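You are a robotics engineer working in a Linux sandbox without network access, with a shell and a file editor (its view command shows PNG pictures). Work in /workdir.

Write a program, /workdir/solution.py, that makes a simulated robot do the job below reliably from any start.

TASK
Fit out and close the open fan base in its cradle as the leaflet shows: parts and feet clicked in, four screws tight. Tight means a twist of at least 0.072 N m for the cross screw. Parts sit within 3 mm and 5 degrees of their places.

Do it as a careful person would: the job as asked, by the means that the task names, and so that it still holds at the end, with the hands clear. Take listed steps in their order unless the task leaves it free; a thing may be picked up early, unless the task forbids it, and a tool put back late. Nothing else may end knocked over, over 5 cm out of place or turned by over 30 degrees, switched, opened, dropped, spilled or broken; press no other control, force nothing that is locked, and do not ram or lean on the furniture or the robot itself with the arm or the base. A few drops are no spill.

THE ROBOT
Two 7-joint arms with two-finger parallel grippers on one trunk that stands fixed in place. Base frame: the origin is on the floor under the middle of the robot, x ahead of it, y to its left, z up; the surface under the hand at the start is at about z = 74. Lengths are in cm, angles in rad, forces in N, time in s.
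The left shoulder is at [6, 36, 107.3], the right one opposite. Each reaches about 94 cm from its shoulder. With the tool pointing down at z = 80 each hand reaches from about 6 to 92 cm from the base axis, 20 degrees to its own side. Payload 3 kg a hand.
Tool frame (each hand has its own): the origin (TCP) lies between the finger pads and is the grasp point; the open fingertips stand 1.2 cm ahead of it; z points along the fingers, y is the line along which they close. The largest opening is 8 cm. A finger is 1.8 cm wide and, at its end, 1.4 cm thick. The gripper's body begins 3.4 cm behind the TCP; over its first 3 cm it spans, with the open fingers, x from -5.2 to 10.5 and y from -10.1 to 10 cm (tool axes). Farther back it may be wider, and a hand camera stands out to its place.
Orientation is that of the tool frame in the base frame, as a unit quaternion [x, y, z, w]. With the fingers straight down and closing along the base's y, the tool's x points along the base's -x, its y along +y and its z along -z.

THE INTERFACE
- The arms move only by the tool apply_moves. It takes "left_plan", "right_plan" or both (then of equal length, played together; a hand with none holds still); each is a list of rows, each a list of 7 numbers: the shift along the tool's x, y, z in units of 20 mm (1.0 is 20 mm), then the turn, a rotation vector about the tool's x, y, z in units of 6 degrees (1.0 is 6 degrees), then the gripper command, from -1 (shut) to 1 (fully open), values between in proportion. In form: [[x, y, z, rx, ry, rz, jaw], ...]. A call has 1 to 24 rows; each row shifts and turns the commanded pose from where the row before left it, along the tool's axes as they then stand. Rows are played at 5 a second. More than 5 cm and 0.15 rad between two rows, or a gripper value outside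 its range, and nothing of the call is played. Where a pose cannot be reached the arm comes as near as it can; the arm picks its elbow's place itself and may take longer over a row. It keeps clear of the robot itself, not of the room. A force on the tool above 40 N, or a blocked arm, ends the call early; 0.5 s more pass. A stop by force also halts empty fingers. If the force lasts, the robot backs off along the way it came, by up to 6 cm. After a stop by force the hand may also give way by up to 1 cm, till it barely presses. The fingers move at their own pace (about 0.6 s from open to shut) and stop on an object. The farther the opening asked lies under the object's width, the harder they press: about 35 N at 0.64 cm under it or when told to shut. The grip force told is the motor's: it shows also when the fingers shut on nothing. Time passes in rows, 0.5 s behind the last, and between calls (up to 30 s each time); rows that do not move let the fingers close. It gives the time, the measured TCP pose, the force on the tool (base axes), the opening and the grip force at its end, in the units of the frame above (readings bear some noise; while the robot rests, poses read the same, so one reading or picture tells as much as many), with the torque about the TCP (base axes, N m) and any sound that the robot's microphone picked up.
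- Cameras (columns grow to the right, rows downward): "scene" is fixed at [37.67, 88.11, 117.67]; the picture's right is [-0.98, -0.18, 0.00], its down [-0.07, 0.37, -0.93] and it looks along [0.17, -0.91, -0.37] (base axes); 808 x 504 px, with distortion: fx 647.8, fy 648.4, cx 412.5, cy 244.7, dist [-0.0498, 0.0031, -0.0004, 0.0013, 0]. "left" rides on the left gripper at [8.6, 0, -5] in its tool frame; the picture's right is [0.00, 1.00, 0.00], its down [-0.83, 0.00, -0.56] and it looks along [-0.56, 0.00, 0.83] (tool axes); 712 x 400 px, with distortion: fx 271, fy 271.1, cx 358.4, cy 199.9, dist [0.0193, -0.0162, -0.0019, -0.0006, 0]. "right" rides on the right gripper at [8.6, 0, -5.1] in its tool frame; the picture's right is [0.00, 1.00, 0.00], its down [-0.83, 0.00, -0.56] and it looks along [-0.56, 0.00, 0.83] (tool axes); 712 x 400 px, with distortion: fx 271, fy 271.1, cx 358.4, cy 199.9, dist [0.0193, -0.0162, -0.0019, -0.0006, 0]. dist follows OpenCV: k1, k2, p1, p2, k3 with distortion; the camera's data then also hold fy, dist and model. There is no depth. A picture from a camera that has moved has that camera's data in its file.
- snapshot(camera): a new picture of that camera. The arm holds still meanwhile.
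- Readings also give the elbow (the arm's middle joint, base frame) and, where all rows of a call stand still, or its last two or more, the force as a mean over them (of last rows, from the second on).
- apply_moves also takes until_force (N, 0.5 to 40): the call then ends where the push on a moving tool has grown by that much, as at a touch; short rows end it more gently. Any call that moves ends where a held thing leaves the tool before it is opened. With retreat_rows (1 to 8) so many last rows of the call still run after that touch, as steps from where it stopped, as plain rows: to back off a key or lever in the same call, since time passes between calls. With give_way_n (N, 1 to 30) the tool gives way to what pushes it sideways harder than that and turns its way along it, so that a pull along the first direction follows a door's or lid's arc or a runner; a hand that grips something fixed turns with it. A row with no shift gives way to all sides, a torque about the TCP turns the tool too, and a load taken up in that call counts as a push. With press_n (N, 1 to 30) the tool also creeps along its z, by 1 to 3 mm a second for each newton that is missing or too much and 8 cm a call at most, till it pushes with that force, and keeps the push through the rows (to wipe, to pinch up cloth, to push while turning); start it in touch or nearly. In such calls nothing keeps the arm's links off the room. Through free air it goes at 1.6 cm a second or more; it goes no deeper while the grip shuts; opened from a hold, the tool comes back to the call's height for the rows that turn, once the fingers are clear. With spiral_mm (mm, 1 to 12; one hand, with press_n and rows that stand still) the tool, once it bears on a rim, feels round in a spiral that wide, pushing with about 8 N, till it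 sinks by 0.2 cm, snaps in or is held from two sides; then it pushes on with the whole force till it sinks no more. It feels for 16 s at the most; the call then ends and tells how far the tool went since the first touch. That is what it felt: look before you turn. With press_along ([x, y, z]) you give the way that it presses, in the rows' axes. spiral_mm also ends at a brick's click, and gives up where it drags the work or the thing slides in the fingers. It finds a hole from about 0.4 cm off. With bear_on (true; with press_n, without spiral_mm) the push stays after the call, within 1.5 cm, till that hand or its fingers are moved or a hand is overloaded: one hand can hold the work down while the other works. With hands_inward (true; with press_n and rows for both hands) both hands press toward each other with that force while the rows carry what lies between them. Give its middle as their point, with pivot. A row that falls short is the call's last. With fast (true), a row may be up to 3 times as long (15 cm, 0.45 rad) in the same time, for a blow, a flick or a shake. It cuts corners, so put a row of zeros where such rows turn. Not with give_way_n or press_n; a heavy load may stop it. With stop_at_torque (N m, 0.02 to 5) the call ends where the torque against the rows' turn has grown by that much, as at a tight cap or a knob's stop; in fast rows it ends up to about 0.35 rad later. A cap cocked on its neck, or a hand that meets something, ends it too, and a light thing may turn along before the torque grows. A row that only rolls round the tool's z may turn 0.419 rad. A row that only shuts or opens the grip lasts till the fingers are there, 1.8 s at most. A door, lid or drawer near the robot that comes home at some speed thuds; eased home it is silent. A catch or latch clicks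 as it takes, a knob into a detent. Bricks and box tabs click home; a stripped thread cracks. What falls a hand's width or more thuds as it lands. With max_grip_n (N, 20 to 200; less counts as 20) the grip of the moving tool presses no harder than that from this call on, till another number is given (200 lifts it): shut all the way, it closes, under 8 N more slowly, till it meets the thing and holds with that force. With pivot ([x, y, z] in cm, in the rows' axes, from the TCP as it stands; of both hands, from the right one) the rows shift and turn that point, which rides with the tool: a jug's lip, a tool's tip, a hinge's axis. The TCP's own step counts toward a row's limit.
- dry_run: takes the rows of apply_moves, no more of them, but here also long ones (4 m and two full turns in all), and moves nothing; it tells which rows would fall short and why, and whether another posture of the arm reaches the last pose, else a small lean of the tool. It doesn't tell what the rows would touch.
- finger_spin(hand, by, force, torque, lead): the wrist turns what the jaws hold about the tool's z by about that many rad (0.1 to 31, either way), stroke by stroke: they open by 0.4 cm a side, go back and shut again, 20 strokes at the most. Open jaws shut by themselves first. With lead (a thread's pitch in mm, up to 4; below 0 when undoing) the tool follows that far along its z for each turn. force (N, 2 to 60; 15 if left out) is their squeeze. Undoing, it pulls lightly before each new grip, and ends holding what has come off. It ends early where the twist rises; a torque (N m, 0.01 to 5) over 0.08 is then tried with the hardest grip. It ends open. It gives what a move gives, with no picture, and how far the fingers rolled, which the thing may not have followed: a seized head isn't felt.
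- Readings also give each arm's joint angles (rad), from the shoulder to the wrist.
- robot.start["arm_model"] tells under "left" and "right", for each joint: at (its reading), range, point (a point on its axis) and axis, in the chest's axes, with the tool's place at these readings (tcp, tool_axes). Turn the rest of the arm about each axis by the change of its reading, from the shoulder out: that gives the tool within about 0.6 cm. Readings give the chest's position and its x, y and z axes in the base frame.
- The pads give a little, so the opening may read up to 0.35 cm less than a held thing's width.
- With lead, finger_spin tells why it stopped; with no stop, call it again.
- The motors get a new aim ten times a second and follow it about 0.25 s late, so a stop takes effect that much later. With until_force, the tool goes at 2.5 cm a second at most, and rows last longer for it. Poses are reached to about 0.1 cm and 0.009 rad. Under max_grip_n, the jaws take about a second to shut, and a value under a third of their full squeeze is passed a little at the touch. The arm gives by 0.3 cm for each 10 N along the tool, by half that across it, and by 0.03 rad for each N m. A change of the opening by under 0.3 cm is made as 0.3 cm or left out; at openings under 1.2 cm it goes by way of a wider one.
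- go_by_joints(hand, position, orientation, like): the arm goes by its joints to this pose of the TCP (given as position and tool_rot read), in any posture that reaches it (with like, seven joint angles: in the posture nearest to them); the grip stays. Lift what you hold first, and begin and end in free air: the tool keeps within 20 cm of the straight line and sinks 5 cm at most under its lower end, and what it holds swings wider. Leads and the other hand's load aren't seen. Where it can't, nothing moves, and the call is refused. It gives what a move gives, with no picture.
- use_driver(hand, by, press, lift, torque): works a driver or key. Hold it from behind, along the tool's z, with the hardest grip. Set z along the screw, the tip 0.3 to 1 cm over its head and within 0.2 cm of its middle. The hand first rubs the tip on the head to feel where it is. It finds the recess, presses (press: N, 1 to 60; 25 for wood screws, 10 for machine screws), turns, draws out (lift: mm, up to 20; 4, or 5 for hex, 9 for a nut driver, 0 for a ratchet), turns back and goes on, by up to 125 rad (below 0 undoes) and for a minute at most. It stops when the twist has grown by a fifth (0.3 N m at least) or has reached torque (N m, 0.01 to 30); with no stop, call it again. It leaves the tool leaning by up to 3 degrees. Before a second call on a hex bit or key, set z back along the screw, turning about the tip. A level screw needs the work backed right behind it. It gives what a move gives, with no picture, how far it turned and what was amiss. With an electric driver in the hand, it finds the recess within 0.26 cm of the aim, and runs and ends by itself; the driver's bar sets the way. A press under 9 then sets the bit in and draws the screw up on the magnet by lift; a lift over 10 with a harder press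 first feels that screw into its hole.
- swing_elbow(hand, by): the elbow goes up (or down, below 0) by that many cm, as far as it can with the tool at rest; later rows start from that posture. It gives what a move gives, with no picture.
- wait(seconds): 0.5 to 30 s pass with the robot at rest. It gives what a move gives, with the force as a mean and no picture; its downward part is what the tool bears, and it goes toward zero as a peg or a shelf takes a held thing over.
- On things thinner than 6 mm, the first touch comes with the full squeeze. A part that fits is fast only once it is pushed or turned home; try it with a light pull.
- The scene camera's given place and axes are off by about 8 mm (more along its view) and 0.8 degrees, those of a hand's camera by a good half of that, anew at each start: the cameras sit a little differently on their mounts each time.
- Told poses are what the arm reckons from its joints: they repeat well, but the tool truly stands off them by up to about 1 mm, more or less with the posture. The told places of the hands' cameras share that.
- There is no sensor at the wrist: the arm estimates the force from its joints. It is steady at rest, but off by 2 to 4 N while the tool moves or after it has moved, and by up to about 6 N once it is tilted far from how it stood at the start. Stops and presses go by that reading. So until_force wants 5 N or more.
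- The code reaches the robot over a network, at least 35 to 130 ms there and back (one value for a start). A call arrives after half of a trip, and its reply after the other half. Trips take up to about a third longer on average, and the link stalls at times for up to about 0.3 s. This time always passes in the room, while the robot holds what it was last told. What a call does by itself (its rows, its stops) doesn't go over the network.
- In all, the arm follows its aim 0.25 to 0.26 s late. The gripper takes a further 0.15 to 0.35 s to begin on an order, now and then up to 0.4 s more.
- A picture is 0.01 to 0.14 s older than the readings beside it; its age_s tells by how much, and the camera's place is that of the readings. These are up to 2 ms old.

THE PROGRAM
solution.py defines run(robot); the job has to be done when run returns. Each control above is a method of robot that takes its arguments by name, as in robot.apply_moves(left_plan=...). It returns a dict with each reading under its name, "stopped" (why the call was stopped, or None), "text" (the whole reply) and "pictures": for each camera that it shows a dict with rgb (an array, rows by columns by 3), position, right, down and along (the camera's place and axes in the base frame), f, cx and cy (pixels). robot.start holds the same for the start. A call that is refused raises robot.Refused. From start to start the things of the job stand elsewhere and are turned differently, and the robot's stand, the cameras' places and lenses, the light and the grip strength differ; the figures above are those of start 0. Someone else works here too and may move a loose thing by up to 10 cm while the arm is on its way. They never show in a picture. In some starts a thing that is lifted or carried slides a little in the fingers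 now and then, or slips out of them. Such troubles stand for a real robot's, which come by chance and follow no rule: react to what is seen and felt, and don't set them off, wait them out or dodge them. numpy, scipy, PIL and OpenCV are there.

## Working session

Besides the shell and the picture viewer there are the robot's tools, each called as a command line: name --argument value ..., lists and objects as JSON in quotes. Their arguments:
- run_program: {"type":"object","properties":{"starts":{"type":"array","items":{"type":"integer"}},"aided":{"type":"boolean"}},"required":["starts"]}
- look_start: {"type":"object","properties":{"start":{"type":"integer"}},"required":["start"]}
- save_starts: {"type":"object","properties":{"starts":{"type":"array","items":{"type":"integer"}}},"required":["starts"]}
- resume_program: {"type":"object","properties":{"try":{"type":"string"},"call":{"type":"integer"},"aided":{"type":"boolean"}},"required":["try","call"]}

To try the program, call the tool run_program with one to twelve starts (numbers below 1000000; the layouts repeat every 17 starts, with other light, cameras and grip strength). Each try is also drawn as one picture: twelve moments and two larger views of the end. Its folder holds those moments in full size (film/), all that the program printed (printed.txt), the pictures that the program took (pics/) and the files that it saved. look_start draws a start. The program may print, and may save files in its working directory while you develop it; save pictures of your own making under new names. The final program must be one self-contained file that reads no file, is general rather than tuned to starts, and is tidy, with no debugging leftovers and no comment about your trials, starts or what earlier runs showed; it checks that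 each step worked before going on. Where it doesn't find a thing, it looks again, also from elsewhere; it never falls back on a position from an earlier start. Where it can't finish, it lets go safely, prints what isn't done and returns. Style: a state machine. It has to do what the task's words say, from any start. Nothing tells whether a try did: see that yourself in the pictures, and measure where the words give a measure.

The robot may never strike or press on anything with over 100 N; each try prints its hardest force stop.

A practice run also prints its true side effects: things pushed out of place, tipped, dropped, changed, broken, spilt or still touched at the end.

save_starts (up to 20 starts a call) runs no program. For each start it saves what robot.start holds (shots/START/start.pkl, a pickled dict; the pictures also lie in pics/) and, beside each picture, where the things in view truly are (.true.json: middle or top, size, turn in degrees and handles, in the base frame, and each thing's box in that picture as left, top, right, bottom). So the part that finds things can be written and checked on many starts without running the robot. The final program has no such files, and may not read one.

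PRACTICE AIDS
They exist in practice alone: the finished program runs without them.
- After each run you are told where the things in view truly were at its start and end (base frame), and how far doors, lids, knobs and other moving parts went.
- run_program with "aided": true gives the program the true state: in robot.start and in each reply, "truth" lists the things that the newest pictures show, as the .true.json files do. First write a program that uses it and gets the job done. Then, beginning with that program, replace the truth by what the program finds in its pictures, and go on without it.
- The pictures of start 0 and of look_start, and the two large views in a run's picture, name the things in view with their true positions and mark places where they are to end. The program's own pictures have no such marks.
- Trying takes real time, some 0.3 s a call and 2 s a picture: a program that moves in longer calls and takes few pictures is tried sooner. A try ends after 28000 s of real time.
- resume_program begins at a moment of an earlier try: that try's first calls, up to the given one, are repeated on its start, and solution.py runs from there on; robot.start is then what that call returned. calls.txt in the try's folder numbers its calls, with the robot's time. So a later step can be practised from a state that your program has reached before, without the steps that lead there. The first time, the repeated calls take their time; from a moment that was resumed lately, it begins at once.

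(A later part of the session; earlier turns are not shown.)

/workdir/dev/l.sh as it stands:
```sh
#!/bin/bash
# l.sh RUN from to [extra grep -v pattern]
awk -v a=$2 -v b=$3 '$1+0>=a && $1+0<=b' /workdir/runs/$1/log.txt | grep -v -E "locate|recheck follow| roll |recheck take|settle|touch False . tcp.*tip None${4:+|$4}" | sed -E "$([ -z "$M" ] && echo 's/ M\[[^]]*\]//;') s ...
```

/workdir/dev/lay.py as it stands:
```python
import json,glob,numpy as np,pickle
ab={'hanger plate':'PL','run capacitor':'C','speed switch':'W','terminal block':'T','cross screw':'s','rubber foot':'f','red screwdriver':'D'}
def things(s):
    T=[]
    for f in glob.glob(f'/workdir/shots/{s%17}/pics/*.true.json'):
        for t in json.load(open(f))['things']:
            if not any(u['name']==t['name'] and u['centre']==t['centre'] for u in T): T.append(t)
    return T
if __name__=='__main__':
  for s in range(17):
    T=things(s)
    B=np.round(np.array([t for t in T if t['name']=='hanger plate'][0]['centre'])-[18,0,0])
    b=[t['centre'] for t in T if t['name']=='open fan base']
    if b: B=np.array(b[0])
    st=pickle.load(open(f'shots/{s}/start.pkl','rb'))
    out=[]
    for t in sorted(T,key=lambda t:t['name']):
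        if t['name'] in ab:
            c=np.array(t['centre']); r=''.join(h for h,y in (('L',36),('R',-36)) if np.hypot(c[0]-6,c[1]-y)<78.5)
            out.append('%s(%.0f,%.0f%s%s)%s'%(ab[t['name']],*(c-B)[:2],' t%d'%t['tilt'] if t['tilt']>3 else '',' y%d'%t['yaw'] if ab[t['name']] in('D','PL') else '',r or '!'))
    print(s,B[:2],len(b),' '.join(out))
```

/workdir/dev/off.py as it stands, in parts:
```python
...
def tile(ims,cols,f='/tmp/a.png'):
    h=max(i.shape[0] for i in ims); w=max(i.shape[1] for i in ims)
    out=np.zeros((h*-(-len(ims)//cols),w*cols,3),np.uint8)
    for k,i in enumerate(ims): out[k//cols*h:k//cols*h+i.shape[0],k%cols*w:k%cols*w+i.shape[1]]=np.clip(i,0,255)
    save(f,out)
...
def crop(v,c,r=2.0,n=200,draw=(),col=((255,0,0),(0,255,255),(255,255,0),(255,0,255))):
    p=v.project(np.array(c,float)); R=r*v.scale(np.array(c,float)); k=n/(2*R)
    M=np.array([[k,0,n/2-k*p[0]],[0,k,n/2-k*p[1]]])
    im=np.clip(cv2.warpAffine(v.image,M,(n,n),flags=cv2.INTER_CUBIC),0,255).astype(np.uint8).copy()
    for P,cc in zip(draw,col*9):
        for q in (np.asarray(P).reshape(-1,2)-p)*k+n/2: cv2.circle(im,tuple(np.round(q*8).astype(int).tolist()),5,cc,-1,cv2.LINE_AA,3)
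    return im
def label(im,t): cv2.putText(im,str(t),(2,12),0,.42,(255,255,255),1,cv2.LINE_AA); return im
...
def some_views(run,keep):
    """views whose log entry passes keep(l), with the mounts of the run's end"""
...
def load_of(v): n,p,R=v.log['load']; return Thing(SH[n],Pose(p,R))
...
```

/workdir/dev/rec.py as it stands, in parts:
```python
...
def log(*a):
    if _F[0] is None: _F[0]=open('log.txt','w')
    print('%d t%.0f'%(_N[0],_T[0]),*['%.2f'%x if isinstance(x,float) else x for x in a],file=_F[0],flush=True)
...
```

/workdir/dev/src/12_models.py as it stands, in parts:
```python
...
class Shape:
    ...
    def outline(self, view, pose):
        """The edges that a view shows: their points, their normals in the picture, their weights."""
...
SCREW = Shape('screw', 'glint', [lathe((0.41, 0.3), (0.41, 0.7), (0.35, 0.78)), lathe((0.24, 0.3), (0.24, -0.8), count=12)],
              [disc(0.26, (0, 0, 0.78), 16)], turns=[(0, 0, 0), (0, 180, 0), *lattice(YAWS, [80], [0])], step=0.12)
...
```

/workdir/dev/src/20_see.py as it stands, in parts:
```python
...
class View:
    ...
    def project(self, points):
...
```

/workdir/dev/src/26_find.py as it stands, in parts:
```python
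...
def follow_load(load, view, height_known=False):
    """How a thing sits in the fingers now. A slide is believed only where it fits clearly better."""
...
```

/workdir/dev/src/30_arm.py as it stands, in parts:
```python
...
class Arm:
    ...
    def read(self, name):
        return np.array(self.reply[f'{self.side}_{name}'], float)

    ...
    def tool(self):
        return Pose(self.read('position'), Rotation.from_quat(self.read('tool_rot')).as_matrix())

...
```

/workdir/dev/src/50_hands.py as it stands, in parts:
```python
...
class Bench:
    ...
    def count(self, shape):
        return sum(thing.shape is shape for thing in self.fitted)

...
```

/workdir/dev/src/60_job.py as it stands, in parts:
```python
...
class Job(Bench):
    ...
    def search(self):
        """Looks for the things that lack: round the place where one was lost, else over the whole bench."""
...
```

View /tmp/a.png

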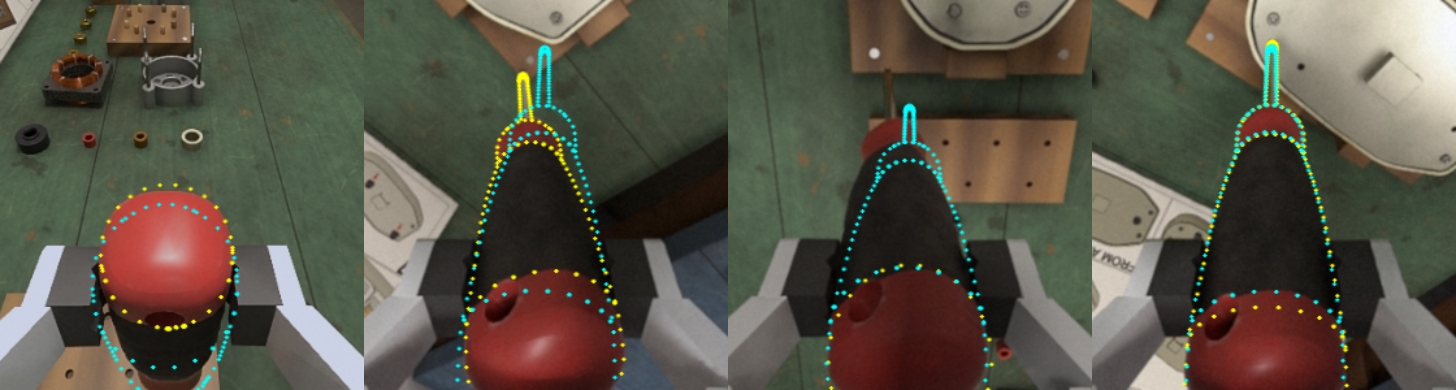

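```bash
cd /workdir; dev/l.sh 031_start50 216 358 "base \[" | cut -c1-150
```

```text
216 recheck fit_plate [214, 216] plate 0.85 d [-0.05 0.06 -0.01] [59.03 1.16 79.75] r[-0.6 -0.3 -0.1]
216 STATE set_screw cpu 31
222 inspect screw True [48.17 -6.79 74.78] r[-0.6 0. 0.] tilt 0
222 plan fill_hole l cost 3.3 lean 0 spin 0 pick [48.17 -6.79 76.1] [-1. -0. 0.] open 2.0 hold [0. 0. 1.33] -> [60.9 -8.3 79.1] [-60. 0. 0.] tilt 0
232 took screw 0.81 [-0.02 0. 1.28] z[0. 0.]
234 touch True l tcp [61.55 -7.08 81.87] tip [61.56 -7.09 79.79] F[-0.3 -1.1 1.3] w0.81
237 load 0.45 [-0.02 -0. 1.32] z[0. 0.] -> [-0. 0.09 1.32] z[-4.5 -6.9] 
237 spot 237 eye [0.05 -0.08 0.]
242 touch True l tcp [61.05 -8.24 81.82] tip [61.05 -8.37 79.71] F[-0.8 -0.9 0.4] w0.81
242 offer [61.04 -8.38 79.75] sunk 0.04
245 touch True l tcp [61.48 -6.89 81.85] tip [61.47 -7. 79.74] F[-0.5 -0.7 0.6] w0.81
248 load 0.44 [-0. 0.09 1.3] z[-4.5 -6.9] -> [0.02 0.09 1.3] z[-4.5 -6.1] 
248 spot 248 eye [0.02 -0.07 0.]
253 touch True l tcp [61.08 -8.26 81.96] tip [61.07 -8.36 79.86] F[0.7 -2.4 0.2] w0.81
253 offer [61.02 -8.39 79.75] sunk -0.11
256 load 0.41 [0.02 0.09 1.3] z[-4.5 -6.1] -> [0.14 0.08 1.3] z[-4.4 -5.6] 
256 spot 256 eye [0.04 -0.09 0.]
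261 touch True l tcp [61.29 -8.62 81.99] tip [61.22 -8.6 79.89] F[-0.4 -0.6 1.] w0.81
261 offer [61.1 -8.45 79.75] sunk -0.14
264 load 0.43 [0.14 0.08 1.3] z[-4.4 -5.6] -> [0.21 0.09 1.29] z[-4.4 -5.] 
264 spot 264 eye [0.04 -0.11 0.]
267 touch True l tcp [61.13 -8.41 82.] tip [61.05 -8.33 79.89] F[-0.2 -1.4 0.8] w0.81
267 offer [61.08 -8.44 79.75] sunk -0.14
270 load 0.42 [0.21 0.09 1.29] z[-4.4 -5.] -> [0.24 0.06 1.29] z[-4.4 -3.9] 
270 spot 270 eye [0.04 -0.06 0.]
275 touch True l tcp [61.35 -8.56 82.] tip [61.26 -8.46 79.89] F[-2. -1. 0.4] w0.81
275 offer [61.1 -8.39 79.75] sunk -0.14
278 load 0.38 [0.24 0.06 1.29] z[-4.4 -3.9] -> [0.22 0.05 1.3] z[-4.4 -2.9] 
278 spot 278 eye [0.05 -0.09 0.]
282 touch True l tcp [61.12 -8.58 81.98] tip [61.04 -8.48 79.87] F[-0.4 -1.5 0.1] w0.81
282 offer [61.11 -8.44 79.75] sunk -0.12
285 load 0.48 [0.22 0.05 1.3] z[-4.4 -2.9] -> [0.16 0.07 1.31] z[-2.1 -5.4] 
285 spot 285 eye [0.05 -0.09 0.]
290 touch True l tcp [61.32 -8.45 82.01] tip [61.23 -8.37 79.89] F[1.3 -1.2 0.] w0.81
290 offer [61.16 -8.46 79.75] sunk -0.14
293 load 0.41 [0.16 0.07 1.31] z[-2.1 -5.4] -> [0.17 0.08 1.31] z[-2.1 -4.9] 
293 spot 293 eye [0.04 -0.06 0.]
298 touch True l tcp [61.19 -8.7 82.] tip [61.08 -8.61 79.88] F[-0.3 -0.5 0.3] w0.81
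298 offer [61.14 -8.42 79.75] sunk -0.13
301 load 0.48 [0.17 0.08 1.31] z[-2.1 -4.9] -> [0.16 0.09 1.31] z[-2.1 -4.9] 
301 spot 301 eye [0.02 -0.07 0.]
306 touch True l tcp [61.28 -8.73 82.] tip [61.21 -8.63 79.88] F[-1.2 -1.3 0.9] w0.81
306 offer [61.11 -8.45 79.75] sunk -0.13
309 load 0.44 [0.16 0.09 1.31] z[-2.1 -4.9] -> [0.17 0.07 1.31] z[-2.1 -4.5] 
309 spot 309 eye [0.03 -0.07 0.]
314 touch True l tcp [61.1 -8.37 81.97] tip [61. -8.28 79.85] F[0.8 -0.1 0.7] w0.81
314 offer [61.15 -8.46 79.75] sunk -0.10
315 TROUBLE the screw did not go into its hole ['l tcp [61.1 -8.37 83.56] tip [61. -8.28 81.44] F[1. -0.8 -0.1] w0.81']
316 STATE put_back cpu 37
316 plan plan_racking l cost 3.0 lean 0 spin 0 pick [48.17 -6.79 76.1] [-1. -0. 0.] open 2.0 hold [0. 0. 1.33] -> [53.5 -18.3 75.7] [-0. 0. 0.] tilt 0
318 touch True l tcp [52.7 -19.23 78.1] tip [52.58 -19.28 75.98] F[-0.6 -0.7 0.5] w0.81
321 load 0.63 [0.17 0.07 1.37] z[-2.1 -4.5] -> [-0.04 0.01 1.39] z[2.1 0.8] SLID
321 spot 321 hole [0.06 0.01 0.]
326 touch True l tcp [53.64 -18.35 77.4] tip [53.62 -18.33 75.21] F[-0.4 -1.3 1.8] w0.81
326 offer [53.6 -18.3 75.92] sunk 0.71
328 STATE set_screw cpu 37
334 inspect screw True [53.11 -13.38 74.78] r[1.5 0. 0.] tilt 0
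334 plan fill_hole r cost 10.7 lean -3 spin 90 pick [53.13 -14.04 76.14] [92. -3. 0.] open 1.4 hold [-0.73 -0. 1.32] -> [61.1 -8.4 79.1] [-45. -3. 0.]
336 elbow [-7.11, 36.0, 137.22]
345 took screw 0.78 [-0.67 -0. 1.24] z[3. 0.]
347 touch True r tcp [61.69 -6.88 81.86] tip [62.12 -7.33 79.79] F[2. 1. 0.] w0.78
350 load 0.56 [-0.67 0. 1.28] z[3. 0.] -> [-0.67 0.05 1.28] z[3. -1.7] 
350 spot 350 eye [0.02 -0.02 0.]
355 touch True r tcp [60.86 -7.98 81.14] tip [61.3 -8.4 79.03] F[0.2 1.5 0.5] w0.78
355 offer [61.2 -8.35 79.75] sunk 0.72
357 STATE run_down cpu 40
```

```bash
cd /workdir; cat > dev/ins.py <<'E'
# insertion statistics
import sys,glob,re
for pat in sys.argv[1:]:
  for d in sorted(glob.glob('/workdir/runs/'+pat+'*')):
    try: T=open(d+'/log.txt').read()
    except: continue
    out=[]
    for blk in T.split('STATE ')[1:]:
        name=blk.split()[0]; n=re.findall(r'offer .* sunk (\S+)',blk); m=re.findall(r'plan \w+ (\w) cost \S+ lean (\S+) .*-> .*\] \[\s*(-?\d+)',blk)
        if n and m: out.append('%s:%s%s/%s=%s'%({'fit_part':'P','fit_plate':'L','set_screw':'s','fit_foot':'f'}.get(name,'r'),m[-1][0],m[-1][1],m[-1][2],len(n)) +('!' if len(n)>1 else ''))
    print(d.split('/')[-1],' '.join(o for o in out if '!' in o),'| of',len(out))
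E
python3 dev/ins.py 028 029 030 031
```

```text
028_start0  | of 0
028_start1 P:l0/-90=3! | of 10
028_start2  | of 7
028_start3 L:l-6/-180=2! s:l-3/-60=2! | of 10
028_start4  | of 0
028_start6  | of 11
028_start7 r:l0/-195=2! s:r0/-60=7! | of 10
028_start8 r:r-21/120=2! L:r-15/180=2! s:r-3/60=2! | of 9
029_start18 f:l0/-180=10! | of 5
029_start20 f:r0/180=10! | of 5
029_start21 f:r0/180=10! f:r0/180=10! f:r0/0=4! f:r0/180=3! | of 7
029_start26 r:l12/-30=4! f:r0/-30=10! f:r0/-30=2! f:l3/-165=8! | of 8
029_start28 f:r9/15=10! f:r0/180=3! f:l-3/-180=2! | of 7
029_start32 r:l0/-165=2! f:r3/0=10! | of 7
030_start17  | of 1
030_start22  | of 3
030_start24  | of 2
030_start27  | of 2
030_start29  | of 7
030_start30  | of 2
030_start31  | of 1
030_start33 s:r3/120=2! | of 7
031_start34 s:l-3/-60=3! | of 12
031_start38 r:l-3/-135=2! s:l0/30=2! s:r0/135=3! s:r-63/-90=6! s:r0/-60=2! f:r3/165=3! f:r0/180=3! | of 13
031_start39 P:l0/-0=2! L:r-3/180=2! s:r0/0=2! | of 12
031_start43 s:r0/-30=3! | of 9
031_start45 P:l0/-90=3! P:l0/-180=3! s:l0/-0=2! s:l0/-0=2! | of 9
031_start50 s:l0/-60=10! s:r0/90=2! | of 11
```

```bash
cd /workdir/dev; cat > t25.py <<'E'
# sight pictures of screws/feet in hand with outcome
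import sys,re; sys.path.insert(0,'/workdir/dev')
from off import *
def sights(run):
    T=open(f'/workdir/runs/{run}/log.txt').read().splitlines(); res={}; n=None; first=True
    for l in T:
        if 'STATE' in l: first=True
        if ' load ' in l: n=int(l.split()[0])
        m=re.search(r'offer .* sunk (\S+)',l)
        if m: res[n]=float(m.group(1)),first; first=False
    V=some_views(run,lambda l:l['tag'][0]=='sight' and l['n'] in res and l['load'][0] in NAMES)
    return [(v,)+res[n] for n,v in V.items()]
NAMES=('screw',)
if __name__=='__main__':
    ims=[]
    for run in '028_start3 028_start7 028_start8 031_start34 031_start38 031_start39 031_start43 031_start45 031_start50'.split():
        for v,sunk,first in sights(run):
            if sunk<.2 and first:
                L=follow_load(load_of(v),v,True); P=v.tool@L.pose
                for d in ([],[v.project(SCREW.outline(v,P)[0])]):
                    ims.append(label(crop(v,P([0,0,-.6]),1.6,175,d),'%s:%d %.2f'%(run[-2:],v.n,L.score)))
    tile(ims,8)
E
python3 t25.py
```

```text
(no output)
```

View /tmp/a.png

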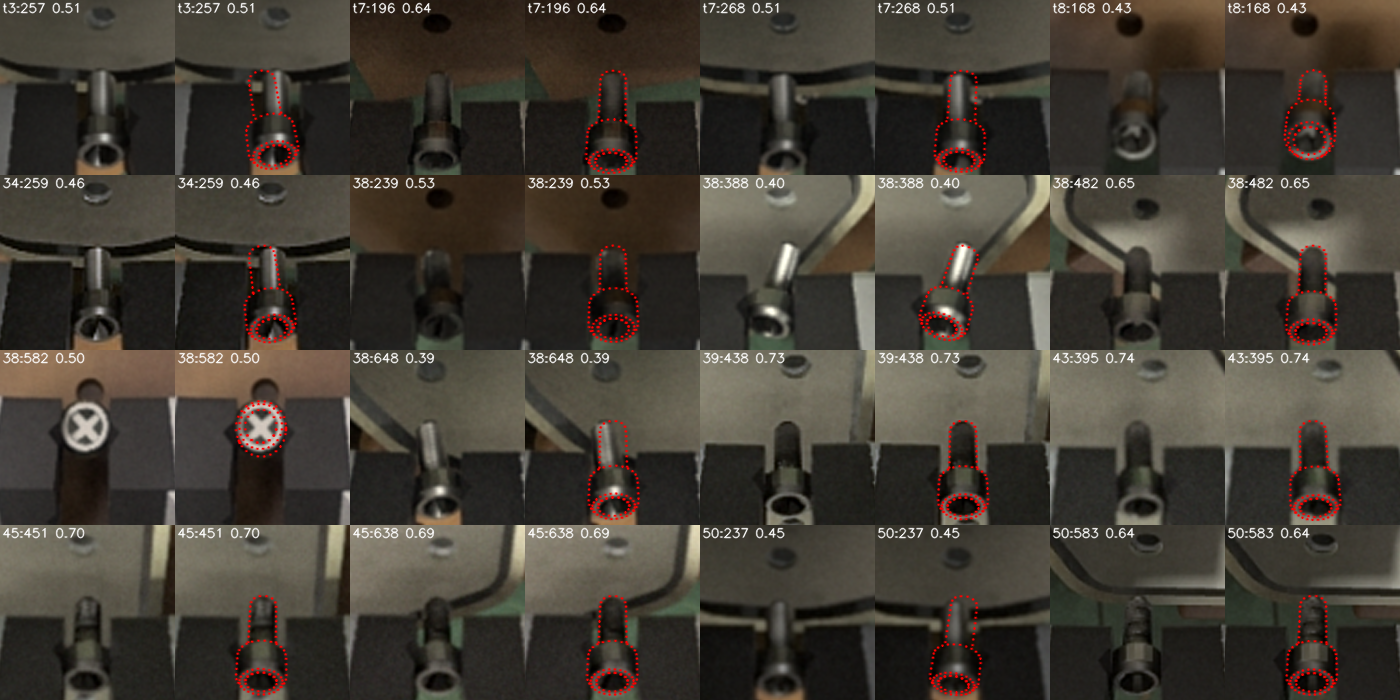

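```bash
cd /workdir/dev; cat > t26.py <<'E'
import sys,glob,re,numpy as np
np.set_printoptions(precision=2,suppress=True)
f=lambda s:np.array(s.split(),float)
R=[]
for d in sorted(sum((glob.glob('/workdir/runs/'+p+'*') for p in sys.argv[1:]),[])):
    try: T=open(d+'/log.txt').read().splitlines()
    except: continue
    for i,l in enumerate(T):
        if 'STATE' in l: st=l.split()[3]; k=0; spot=None
        if ' load ' in l: sc=float(l.split()[3])
        if ' spot ' in l: spot=l.split('eye' if 'eye' in l else 'hole')[1]
        m=re.search(r'offer \[(.*)\] sunk (\S+)',l)
        if m and 'settle' in T[i-2]:
            s=re.search(r'settle \[(.*?)\] err \[(.*?)\] \[(.*?)\]',T[i-2]); t=re.search(r'tcp \[(.*?)\] tip \[(.*?)\] F\[(.*?)\]',T[i-1])
            drift=(f(t.group(1))-f(s.group(1)))[:2]; err=(f(t.group(2))-f(m.group(1)))[:2]
            R.append((st,float(m.group(2)),k,drift,err,sc,spot,d[-6:],l.split()[0],f(s.group(2)))); k+=1
for st in('set_screw','fit_part','fit_foot','fit_plate'):
    X=[r for r in R if r[0]==st and r[2]==0]
    lim={'fit_foot':.12,'fit_plate':.16}.get(st,.2)
    for ok in(1,0):
        Y=[r for r in X if (r[1]>lim)==ok]
        if Y: print(st,ok,len(Y),'drift',np.percentile([np.linalg.norm(r[3]) for r in Y],[25,50,75,95]),'err',np.percentile([np.linalg.norm(r[4]) for r in Y],[25,50,75,95]))
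        if not ok:
            for r in Y: print('   ',r[7],r[8],'sunk',r[1],'settle',r[9],'drift',r[3],'err',r[4],r[5],r[6])
E
python3 t26.py 028 030 031
```

```text
set_screw 1 36 drift [0.03 0.04 0.05 0.09] err [0.03 0.04 0.06 0.07]
set_screw 0 15 drift [0.03 0.04 0.07 0.09] err [0.03 0.06 0.08 0.12]
    start3 259 sunk 0.0 settle [ 0.01  0.02 -0.  ] drift [ 0.01 -0.08] err [ 0.02 -0.06] 0.51  None
    start7 273 sunk 0.02 settle [-0.07  0.01 -0.02] drift [0.05 0.03] err [-0.02  0.04] 0.51  [-0.   -0.04  0.  ]
    start8 403 sunk 0.2 settle [-0.02  0.05  0.  ] drift [ 0.02 -0.04] err [-0.01  0.02] 0.57  None
    tart33 475 sunk -0.0 settle [-0.09  0.08 -0.06] drift [0.03 0.01] err [-0.07  0.09] 0.72  [-0.04  0.08  0.  ]
    tart34 264 sunk 0.02 settle [-0.    0.01 -0.14] drift [ 0.07 -0.04] err [ 0.08 -0.05] 0.46  None
    tart38 393 sunk -0.0 settle [ 0.    0.02 -0.01] drift [0.01 0.03] err [0.   0.05] 0.4  None
    tart38 487 sunk 0.17 settle [-0.    0.08 -0.03] drift [-0.03  0.01] err [-0.04  0.08] 0.65  [-0.    0.01  0.  ]
    tart38 587 sunk 0.04 settle [-0.03 -0.   -0.06] drift [0.04 0.05] err [0.02 0.05] 0.5  None
    tart38 653 sunk 0.16 settle [-0.05  0.02 -0.01] drift [ 0.07 -0.01] err [0.02 0.01] 0.39  [ 0.04 -0.09  0.  ]
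    tart39 443 sunk 0.14 settle [ 0.05  0.07 -0.01] drift [ 0.   -0.03] err [0.05 0.06] 0.73  [0.05 0.   0.  ]
    tart43 400 sunk -0.01 settle [0.02 0.03 0.  ] drift [-0.01  0.1 ] err [0.   0.15] 0.74  [ 0.08 -0.04  0.  ]
    tart45 456 sunk -0.02 settle [-0.02 -0.08  0.01] drift [0.   0.01] err [-0.03 -0.07] 0.7  [ 0.08 -0.    0.  ]
    tart45 643 sunk 0.15 settle [-0.    0.04  0.05] drift [0.04 0.  ] err [0.04 0.05] 0.69  None
    tart50 242 sunk 0.04 settle [-0.03  0.03 -0.  ] drift [ 0.03 -0.01] err [0.01 0.01] 0.45  [ 0.05 -0.08  0.  ]
    tart50 585 sunk -0.0 settle [-0.03 -0.02 -0.01] drift [0.04 0.02] err [0.02 0.  ] 0.64  [-0.02 -0.19  0.  ]
fit_part 1 51 drift [0.04 0.06 0.09 0.13] err [0.04 0.06 0.07 0.09]
fit_part 0 2 drift [0.06 0.09 0.11 0.13] err [0.1  0.11 0.11 0.12]
    start1 116 sunk 0.2 settle [ 0.09 -0.03 -0.01] drift [ 0.   -0.04] err [ 0.08 -0.06] 0.77 None
    tart39 157 sunk 0.1 settle [ 0.01  0.04 -0.04] drift [ 0.1  -0.09] err [ 0.11 -0.04] 0.74 None
fit_foot 1 10 drift [0.03 0.05 0.06 0.09] err [0.04 0.05 0.05 0.1 ]
fit_foot 0 2 drift [0.02 0.03 0.03 0.03] err [0.03 0.03 0.03 0.03]
    tart38 947 sunk 0.02 settle [ 0.    0.   -0.01] drift [-0.03 -0.02] err [-0.03  0.  ] 0.64  [-0. -0.  0.]
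    tart38 1035 sunk 0.08 settle [-0.01 -0.01 -0.04] drift [-0.01  0.01] err [-0.02  0.02] 0.67  [-0.  0.  0.]
fit_plate 1 11 drift [0.01 0.03 0.05 0.07] err [0.02 0.04 0.06 0.1 ]
fit_plate 0 3 drift [0.05 0.06 0.09 0.11] err [0.02 0.05 0.07 0.09]
    start3 223 sunk -0.06 settle [ 0.05 -0.05  0.04] drift [-0.05  0.04] err [0. 0.] 0.58 None
    start8 212 sunk 0.1 settle [-0.02 -0.04 -0.02] drift [0.03 0.  ] err [ 0.   -0.05] 0.82 None
    tart39 248 sunk 0.16 settle [ 0.02 -0.02 -0.05] drift [-0.07  0.09] err [-0.07  0.07] 0.85 None
```

```bash
cd /workdir; dev/l.sh 031_start45 60 257 "elbow" | cut -c1-150 | head -90
```

```text
61 inspect screw False [70.24 8.56 80.7] r[-0.8 -0.1 -0.] tilt 0
67 inspect screw True [76.38 10.73 74.93] r[-0.6 0. 0.] tilt 0
67 STATE fit_part cpu 22
73 inspect capacitor True [49.55 9.93 74.78] r[30.6 0. 0.] tilt 0
73 plan fit_part None
73 plan shift r cost 4.6 lean 0 spin 0 pick [49.55 9.93 76.03] [31. -0. 0.] open 4.9 hold [0. 0. 1.25] -> [43.1 8. 74.] [30. 0. 0.] tilt 0
83 took capacitor 3.72 [0.05 0. 1.26] z[0. 0.]
85 touch True r tcp [43.09 8.06 76.13] tip [43.05 8.03 73.99] F[0.8 -0.9 1.2] w3.72
87 STATE fit_part cpu 24
93 inspect capacitor True [42.92 7.88 74.88] r[29.4 0. 0.] tilt 0
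93 plan fit_part r cost 4.3 lean 0 spin 90 pick [42.92 7.88 76.13] [119. -0. 0.] open 3.1 hold [0. 0. 1.25] -> [64. 16.7 77.] [90. 0. 0.] tilt 0
97 base [95, 97] 6 [63.92 11.05] 0.0
106 took capacitor 1.94 [0.03 0. 1.13] z[0. 0.]
108 load 0.64 [0.03 0. 1.13] z[0. 0.] -> [0.01 -0.01 1.13] z[-0.1 -0.] 
113 touch True r tcp [63.96 16.68 79.11] tip [63.97 16.66 77.1] F[0.4 0.7 1.1] w1.90
113 offer [63.92 16.65 77.8] sunk 0.70
114 ! ['heard: snap'] None
114 press None r tcp [64.02 16.78 78.97] tip [64.04 16.78 76.96] F[-3.9 -5.1 25.7] w1.90
115 press None r tcp [63.91 16.68 78.99] tip [63.93 16.68 76.98] F[1. 0.4 3.] w1.90
117 STATE fit_part cpu 26
125 inspect switch True [63.25 31.93 74.94] r[79.1 0. 0.] tilt 0
125 plan fit_part None
125 plan shift l cost 2.7 lean 0 spin 180 pick [63.25 31.93 75.99] [-101. -0. 0.] open 4.5 hold [0. 0. 1.05] -> [43.1 2. 74.] [-105. 0. 0.] tilt 0
134 took switch 3.34 [0.12 0. 0.97] z[0. 0.]
136 touch True l tcp [43.1 1.89 75.88] tip [43.13 2.01 73.91] F[0. 0.1 2.] w3.34
138 STATE fit_part cpu 28
144 inspect switch True [43.15 1.97 74.89] r[75.3 0. 0.] tilt 0
144 plan fit_part l cost 2.9 lean 0 spin 270 pick [43.15 1.97 75.94] [-15. -0. 0.] open 4.1 hold [0. 0. 1.05] -> [63.9 10.7 77.] [-90. 0. 0.] tilt 0
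148 base [146, 148] 6 [64. 11.02] 0.5
157 took switch 2.93 [-0. 0. 0.96] z[0. 0.]
159 load 0.69 [-0. 0. 0.96] z[0. 0.] -> [-0.04 0.02 0.96] z[0.1 0.] 
163 touch True l tcp [64.04 10.6 79.03] tip [64.06 10.57 77.07] F[0.2 1.4 0.6] w2.93
163 offer [64. 10.62 77.8] sunk 0.73
164 press None l tcp [64.05 10.54 78.91] tip [64.07 10.5 76.95] F[-5. 3.9 24.1] w2.93
165 press None l tcp [64.07 10.52 78.91] tip [64.09 10.48 76.95] F[-6.3 4.8 28.5] w2.93
166 press None l tcp [64. 10.64 78.93] tip [64.02 10.61 76.97] F[0.8 0.1 4.] w2.93
171 base [169, 171] 6 [64.02 11.09] 0.4
173 load 0.66 [-0.04 0.02 0.96] z[0.1 0.] -> [-0.03 0.02 0.96] z[0.3 0.] 
178 touch True l tcp [64.12 10.74 79.04] tip [64.13 10.72 77.08] F[-1.2 0.4 1.6] w2.93
178 offer [64.03 10.69 77.8] sunk 0.72
179 press None l tcp [64.16 10.7 78.94] tip [64.18 10.67 76.98] F[-7. 4.9 24.1] w2.93
180 press None l tcp [64.16 10.69 78.94] tip [64.18 10.66 76.98] F[-8.6 6. 28.4] w2.93
181 press None l tcp [64.11 10.7 78.91] tip [64.13 10.68 76.95] F[-0.5 0.4 2.9] w2.93
186 base [184, 186] 6 [64.11 11.17] 0.4
188 load 0.67 [-0.03 0.02 0.96] z[0.3 0.] -> [-0.02 0.02 0.97] z[0.4 0.1] 
193 touch True l tcp [64.17 10.8 79.06] tip [64.19 10.78 77.09] F[-1.5 0.2 0.1] w2.93
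193 offer [64.11 10.77 77.8] sunk 0.71
194 ! ['heard: snap'] None
194 press None l tcp [64.14 10.76 78.91] tip [64.16 10.73 76.94] F[-8.4 4.1 25.8] w2.93
195 press None l tcp [64.14 10.77 78.92] tip [64.16 10.74 76.95] F[-3.5 -0.2 3.1] w2.93
197 STATE fit_part cpu 30
203 inspect terminal block True [51.23 30.37 74.81] r[23.2 0. 0.] tilt 0
203 plan fit_part l cost 4.2 lean 0 spin 180 pick [51.23 30.37 75.96] [-157. -0. 0.] open 3.1 hold [0. 0. 1.15] -> [64.1 5.3 77.] [-180. 0. 0.] tilt 0
207 base [205, 207] 4 [63.92 11.24] -0.1
216 took terminal block 1.94 [-0.01 0. 1.02] z[0. 0.]
218 load 0.67 [-0.01 0. 1.02] z[0. 0.] -> [-0.04 0.02 1.02] z[0. -0.] 
223 touch True l tcp [63.91 5.3 79.03] tip [63.87 5.27 77.13] F[-1. -0.6 0.8] w1.94
223 offer [63.9 5.34 77.8] sunk 0.67
224 press None l tcp [63.97 5.25 78.92] tip [63.94 5.22 77.02] F[-6.7 4.3 26.6] w1.94
225 press None l tcp [64.02 5.22 78.92] tip [63.99 5.19 77.02] F[-4.5 3.6 27.8] w1.94
226 press None l tcp [63.96 5.27 78.94] tip [63.92 5.24 77.04] F[-1.2 -0.3 4.] w1.94
231 base [229, 231] 4 [63.96 11.22] -0.0
233 load 0.66 [-0.04 0.02 1.02] z[0. -0.] -> [-0.03 0.02 1.02] z[-0.1 -0.1] 
238 touch True l tcp [63.97 5.28 79.06] tip [63.95 5.27 77.16] F[-0.9 1.2 0.9] w1.94
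238 offer [63.96 5.32 77.8] sunk 0.64
239 press None l tcp [64.06 5.17 78.93] tip [64.05 5.15 77.03] F[-5.6 6.3 26.7] w1.94
240 press None l tcp [64.07 5.15 78.93] tip [64.05 5.13 77.03] F[-4.1 5.5 28.4] w1.94
241 press None l tcp [64.02 5.25 78.95] tip [63.99 5.23 77.05] F[1. 1.2 3.2] w1.94
246 base [244, 246] 4 [64.04 11.21] -0.0
248 load 0.66 [-0.03 0.02 1.02] z[-0.1 -0.1] -> [-0.01 0.02 1.01] z[0. -0.1] 
253 touch True l tcp [64.09 5.24 79.05] tip [64.07 5.22 77.16] F[-1. 1.4 0.7] w1.94
253 offer [64.04 5.31 77.8] sunk 0.64
254 ! ['heard: snap'] None
254 press None l tcp [64.09 5.22 78.9] tip [64.09 5.19 77.01] F[-9.6 6.7 25.7] w1.94
255 press None l tcp [64.07 5.24 78.91] tip [64.06 5.21 77.02] F[-2.8 0.1 3.] w1.94
257 STATE fit_plate cpu 32
257 STATE make_room cpu 32
```

```bash
cd /workdir/dev; cat > t27.py <<'E'
import sys,glob,re,numpy as np
R={}
for d in sorted(sum((glob.glob('/workdir/runs/'+p+'*') for p in sys.argv[1:]),[])):
    try: T=open(d+'/log.txt').read()
    except: continue
    for b in T.split('STATE ')[1:]:
        if b.startswith(('fit_part','fit_foot')) and 'press' in b:
            m=re.search(r'took (\D+) \S+ \[(.*?)\]',b); h=re.search(r'hold \[(.*?)\]',b); z=re.search(r'inspect \D+ \[(.*?)\]',b)
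            t=re.findall(r'touch True . tcp \[(.*?)\]',b.split('press')[0])[-1]; p=re.search(r'press None . tcp \[(.*?)\]',b)
            R.setdefault(m.group(1),[]).append((float(t.split()[2]),float(p.group(1).split()[2]),b.count('press None'),float(m.group(2).split()[2])-float(h.group(1).split()[2]),float(z.group(1).split()[2])))
for k,v in R.items():
    print(k,'hold err %.2f+-%.2f'%(np.mean([x[3] for x in v]),np.std([x[3] for x in v])),'seen z %.2f+-%.2f'%(np.mean([x[4] for x in v]),np.std([x[4] for x in v])));print('  ',' '.join('%.2f>%.2f%s'%(a,b,'' if n==2 else '(%d)'%n) for a,b,n,*_ in sorted(v)))
E
python3 t27.py 028 030 031
```

```text
capacitor hold err -0.04+-0.05 seen z 74.86+-0.02
   79.11>78.97 79.15>79.00 79.18>79.03 79.18>79.03 79.18>79.03 79.19>79.07 79.20>79.09 79.21>79.09 79.22>79.07 79.23>79.07 79.23>79.08 79.30>79.16 79.44>79.29 79.45>79.33 79.49>79.36 79.49>79.38 79.51>79.39 79.64>79.04 79.66>79.07 80.14>79.51
switch hold err -0.04+-0.04 seen z 74.99+-0.04
   79.03>78.91(8) 79.06>78.92 79.08>78.92 79.09>78.97 79.11>78.95 79.11>78.95 79.11>78.99 79.14>79.00 79.15>78.98 79.15>79.02 79.16>79.03 79.18>79.01 79.18>79.05 79.19>79.08 79.19>79.09 79.24>79.10 79.33>79.21 79.50>79.37
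terminal block hold err -0.01+-0.06 seen z 74.93+-0.04
   79.03>78.92(8) 79.13>79.01 79.14>79.01 79.17>79.02 79.17>79.05 79.17>79.05 79.18>79.05 79.19>79.05 79.21>79.08 79.21>79.10 79.22>79.09 79.43>79.30 79.45>79.31 79.58>79.47 79.96>79.75
foot hold err -0.03+-0.05 seen z 75.13+-0.05
   81.35>81.14 81.35>81.16 81.37>81.19 81.37>81.22 81.40>81.21 81.40>81.28 81.48>81.21 81.49>81.18 81.51>81.39 81.59>81.32 81.66>81.28 81.94>81.75
```

```bash
cd /workdir/runs; for d in 02[2-9]* 03*; do [ -f $d/log.txt ] && awk -v d=$d '/STATE/{s=$4} / took /{n++; w=$4; t=$2} /left the tool/{print d,"OUT",s,w,"pick#"n,t,$2} /SLID/&&s!~/tighten|return/{k++; ks=ks" "w"#"n} /not where it was|has moved/{m=m" "$5"@"n} END{print d,"picks",n,"slid",ks,"moved",m}' $d/log.txt; done
```

```text
022_start0 picks  slid  moved 
022_start10 picks  slid  moved 
022_start13 picks  slid  moved 
022_start5 picks  slid  moved 
023_start10 picks 5 slid  switch#4 moved 
023_start13 picks 4 slid  moved 
023_start14 picks 4 slid  moved 
023_start6 OUT fit_part capacitor pick#3 t205 t208
023_start6 OUT fit_part capacitor pick#3 t205 t208
023_start6 picks 3 slid  moved 
025_start10 picks 10 slid  moved 
025_start13 picks 9 slid  capacitor#1 capacitor#1 capacitor#1 capacitor#1 capacitor#1 capacitor#1 foot#4 foot#9 moved 
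025_start14 picks 15 slid  capacitor#1 capacitor#1 capacitor#2 capacitor#2 capacitor#2 capacitor#2 capacitor#2 capacitor#3 capacitor#3 capacitor#3 capacitor#3 capacitor#3 screw#14 moved 
026_start13 picks 11 slid  screw#11 screw#11 screw#11 moved  screw@11
026_start14 picks 3 slid  moved  capacitor@
028_start0 picks  slid  moved 
028_start1 OUT fit_part capacitor pick#1 t126 t128
028_start1 picks 13 slid  capacitor#2 capacitor#2 moved 
028_start2 picks 8 slid  moved 
028_start3 picks 11 slid  moved 
028_start4 picks  slid  moved 
028_start6 OUT fit_part terminal pick#3 t204 t206
028_start6 picks 14 slid  moved 
028_start7 OUT run_down screw pick#11 t1018 t1140
028_start7 picks 12 slid  moved  screw@12 screw@12 screw@12
028_start8 picks 10 slid  moved 
029_start18 picks 13 slid  foot#8 moved 
029_start20 OUT fit_plate plate pick#3 t223 t224
029_start20 OUT put_back foot pick#14 t839 t849
029_start20 picks 14 slid  foot#9 moved 
029_start21 OUT fit_foot foot pick#8 t558 t563
029_start21 OUT fit_foot foot pick#8 t558 t621
029_start21 picks 15 slid  foot#11 foot#11 foot#15 moved 
029_start26 picks 11 slid  foot#9 foot#9 foot#11 moved  foot@6
029_start28 picks 12 slid  foot#9 foot#12 moved 
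029_start32 picks 10 slid  moved  foot@10
030_start17 picks 3 slid  moved  switch@2
030_start22 picks 12 slid  capacitor#2 moved  switch@5 switch@5 plate@12
030_start24 picks 6 slid  moved  capacitor@
030_start27 picks 4 slid  moved 
030_start29 OUT fit_part capacitor pick#2 t179 t180
030_start29 picks 15 slid  terminal#7 moved 
030_start30 picks 3 slid  moved 
030_start31 picks 4 slid  moved 
030_start33 picks 13 slid  moved 
031_start34 picks 14 slid  moved 
031_start38 picks 18 slid  foot#15 moved 
031_start39 picks 15 slid  moved 
031_start43 picks 11 slid  moved  screw@11
031_start45 OUT run_down screw pick#10 t586 t693
031_start45 picks 15 slid  moved 
031_start50 picks 12 slid  screw#7 moved 
```

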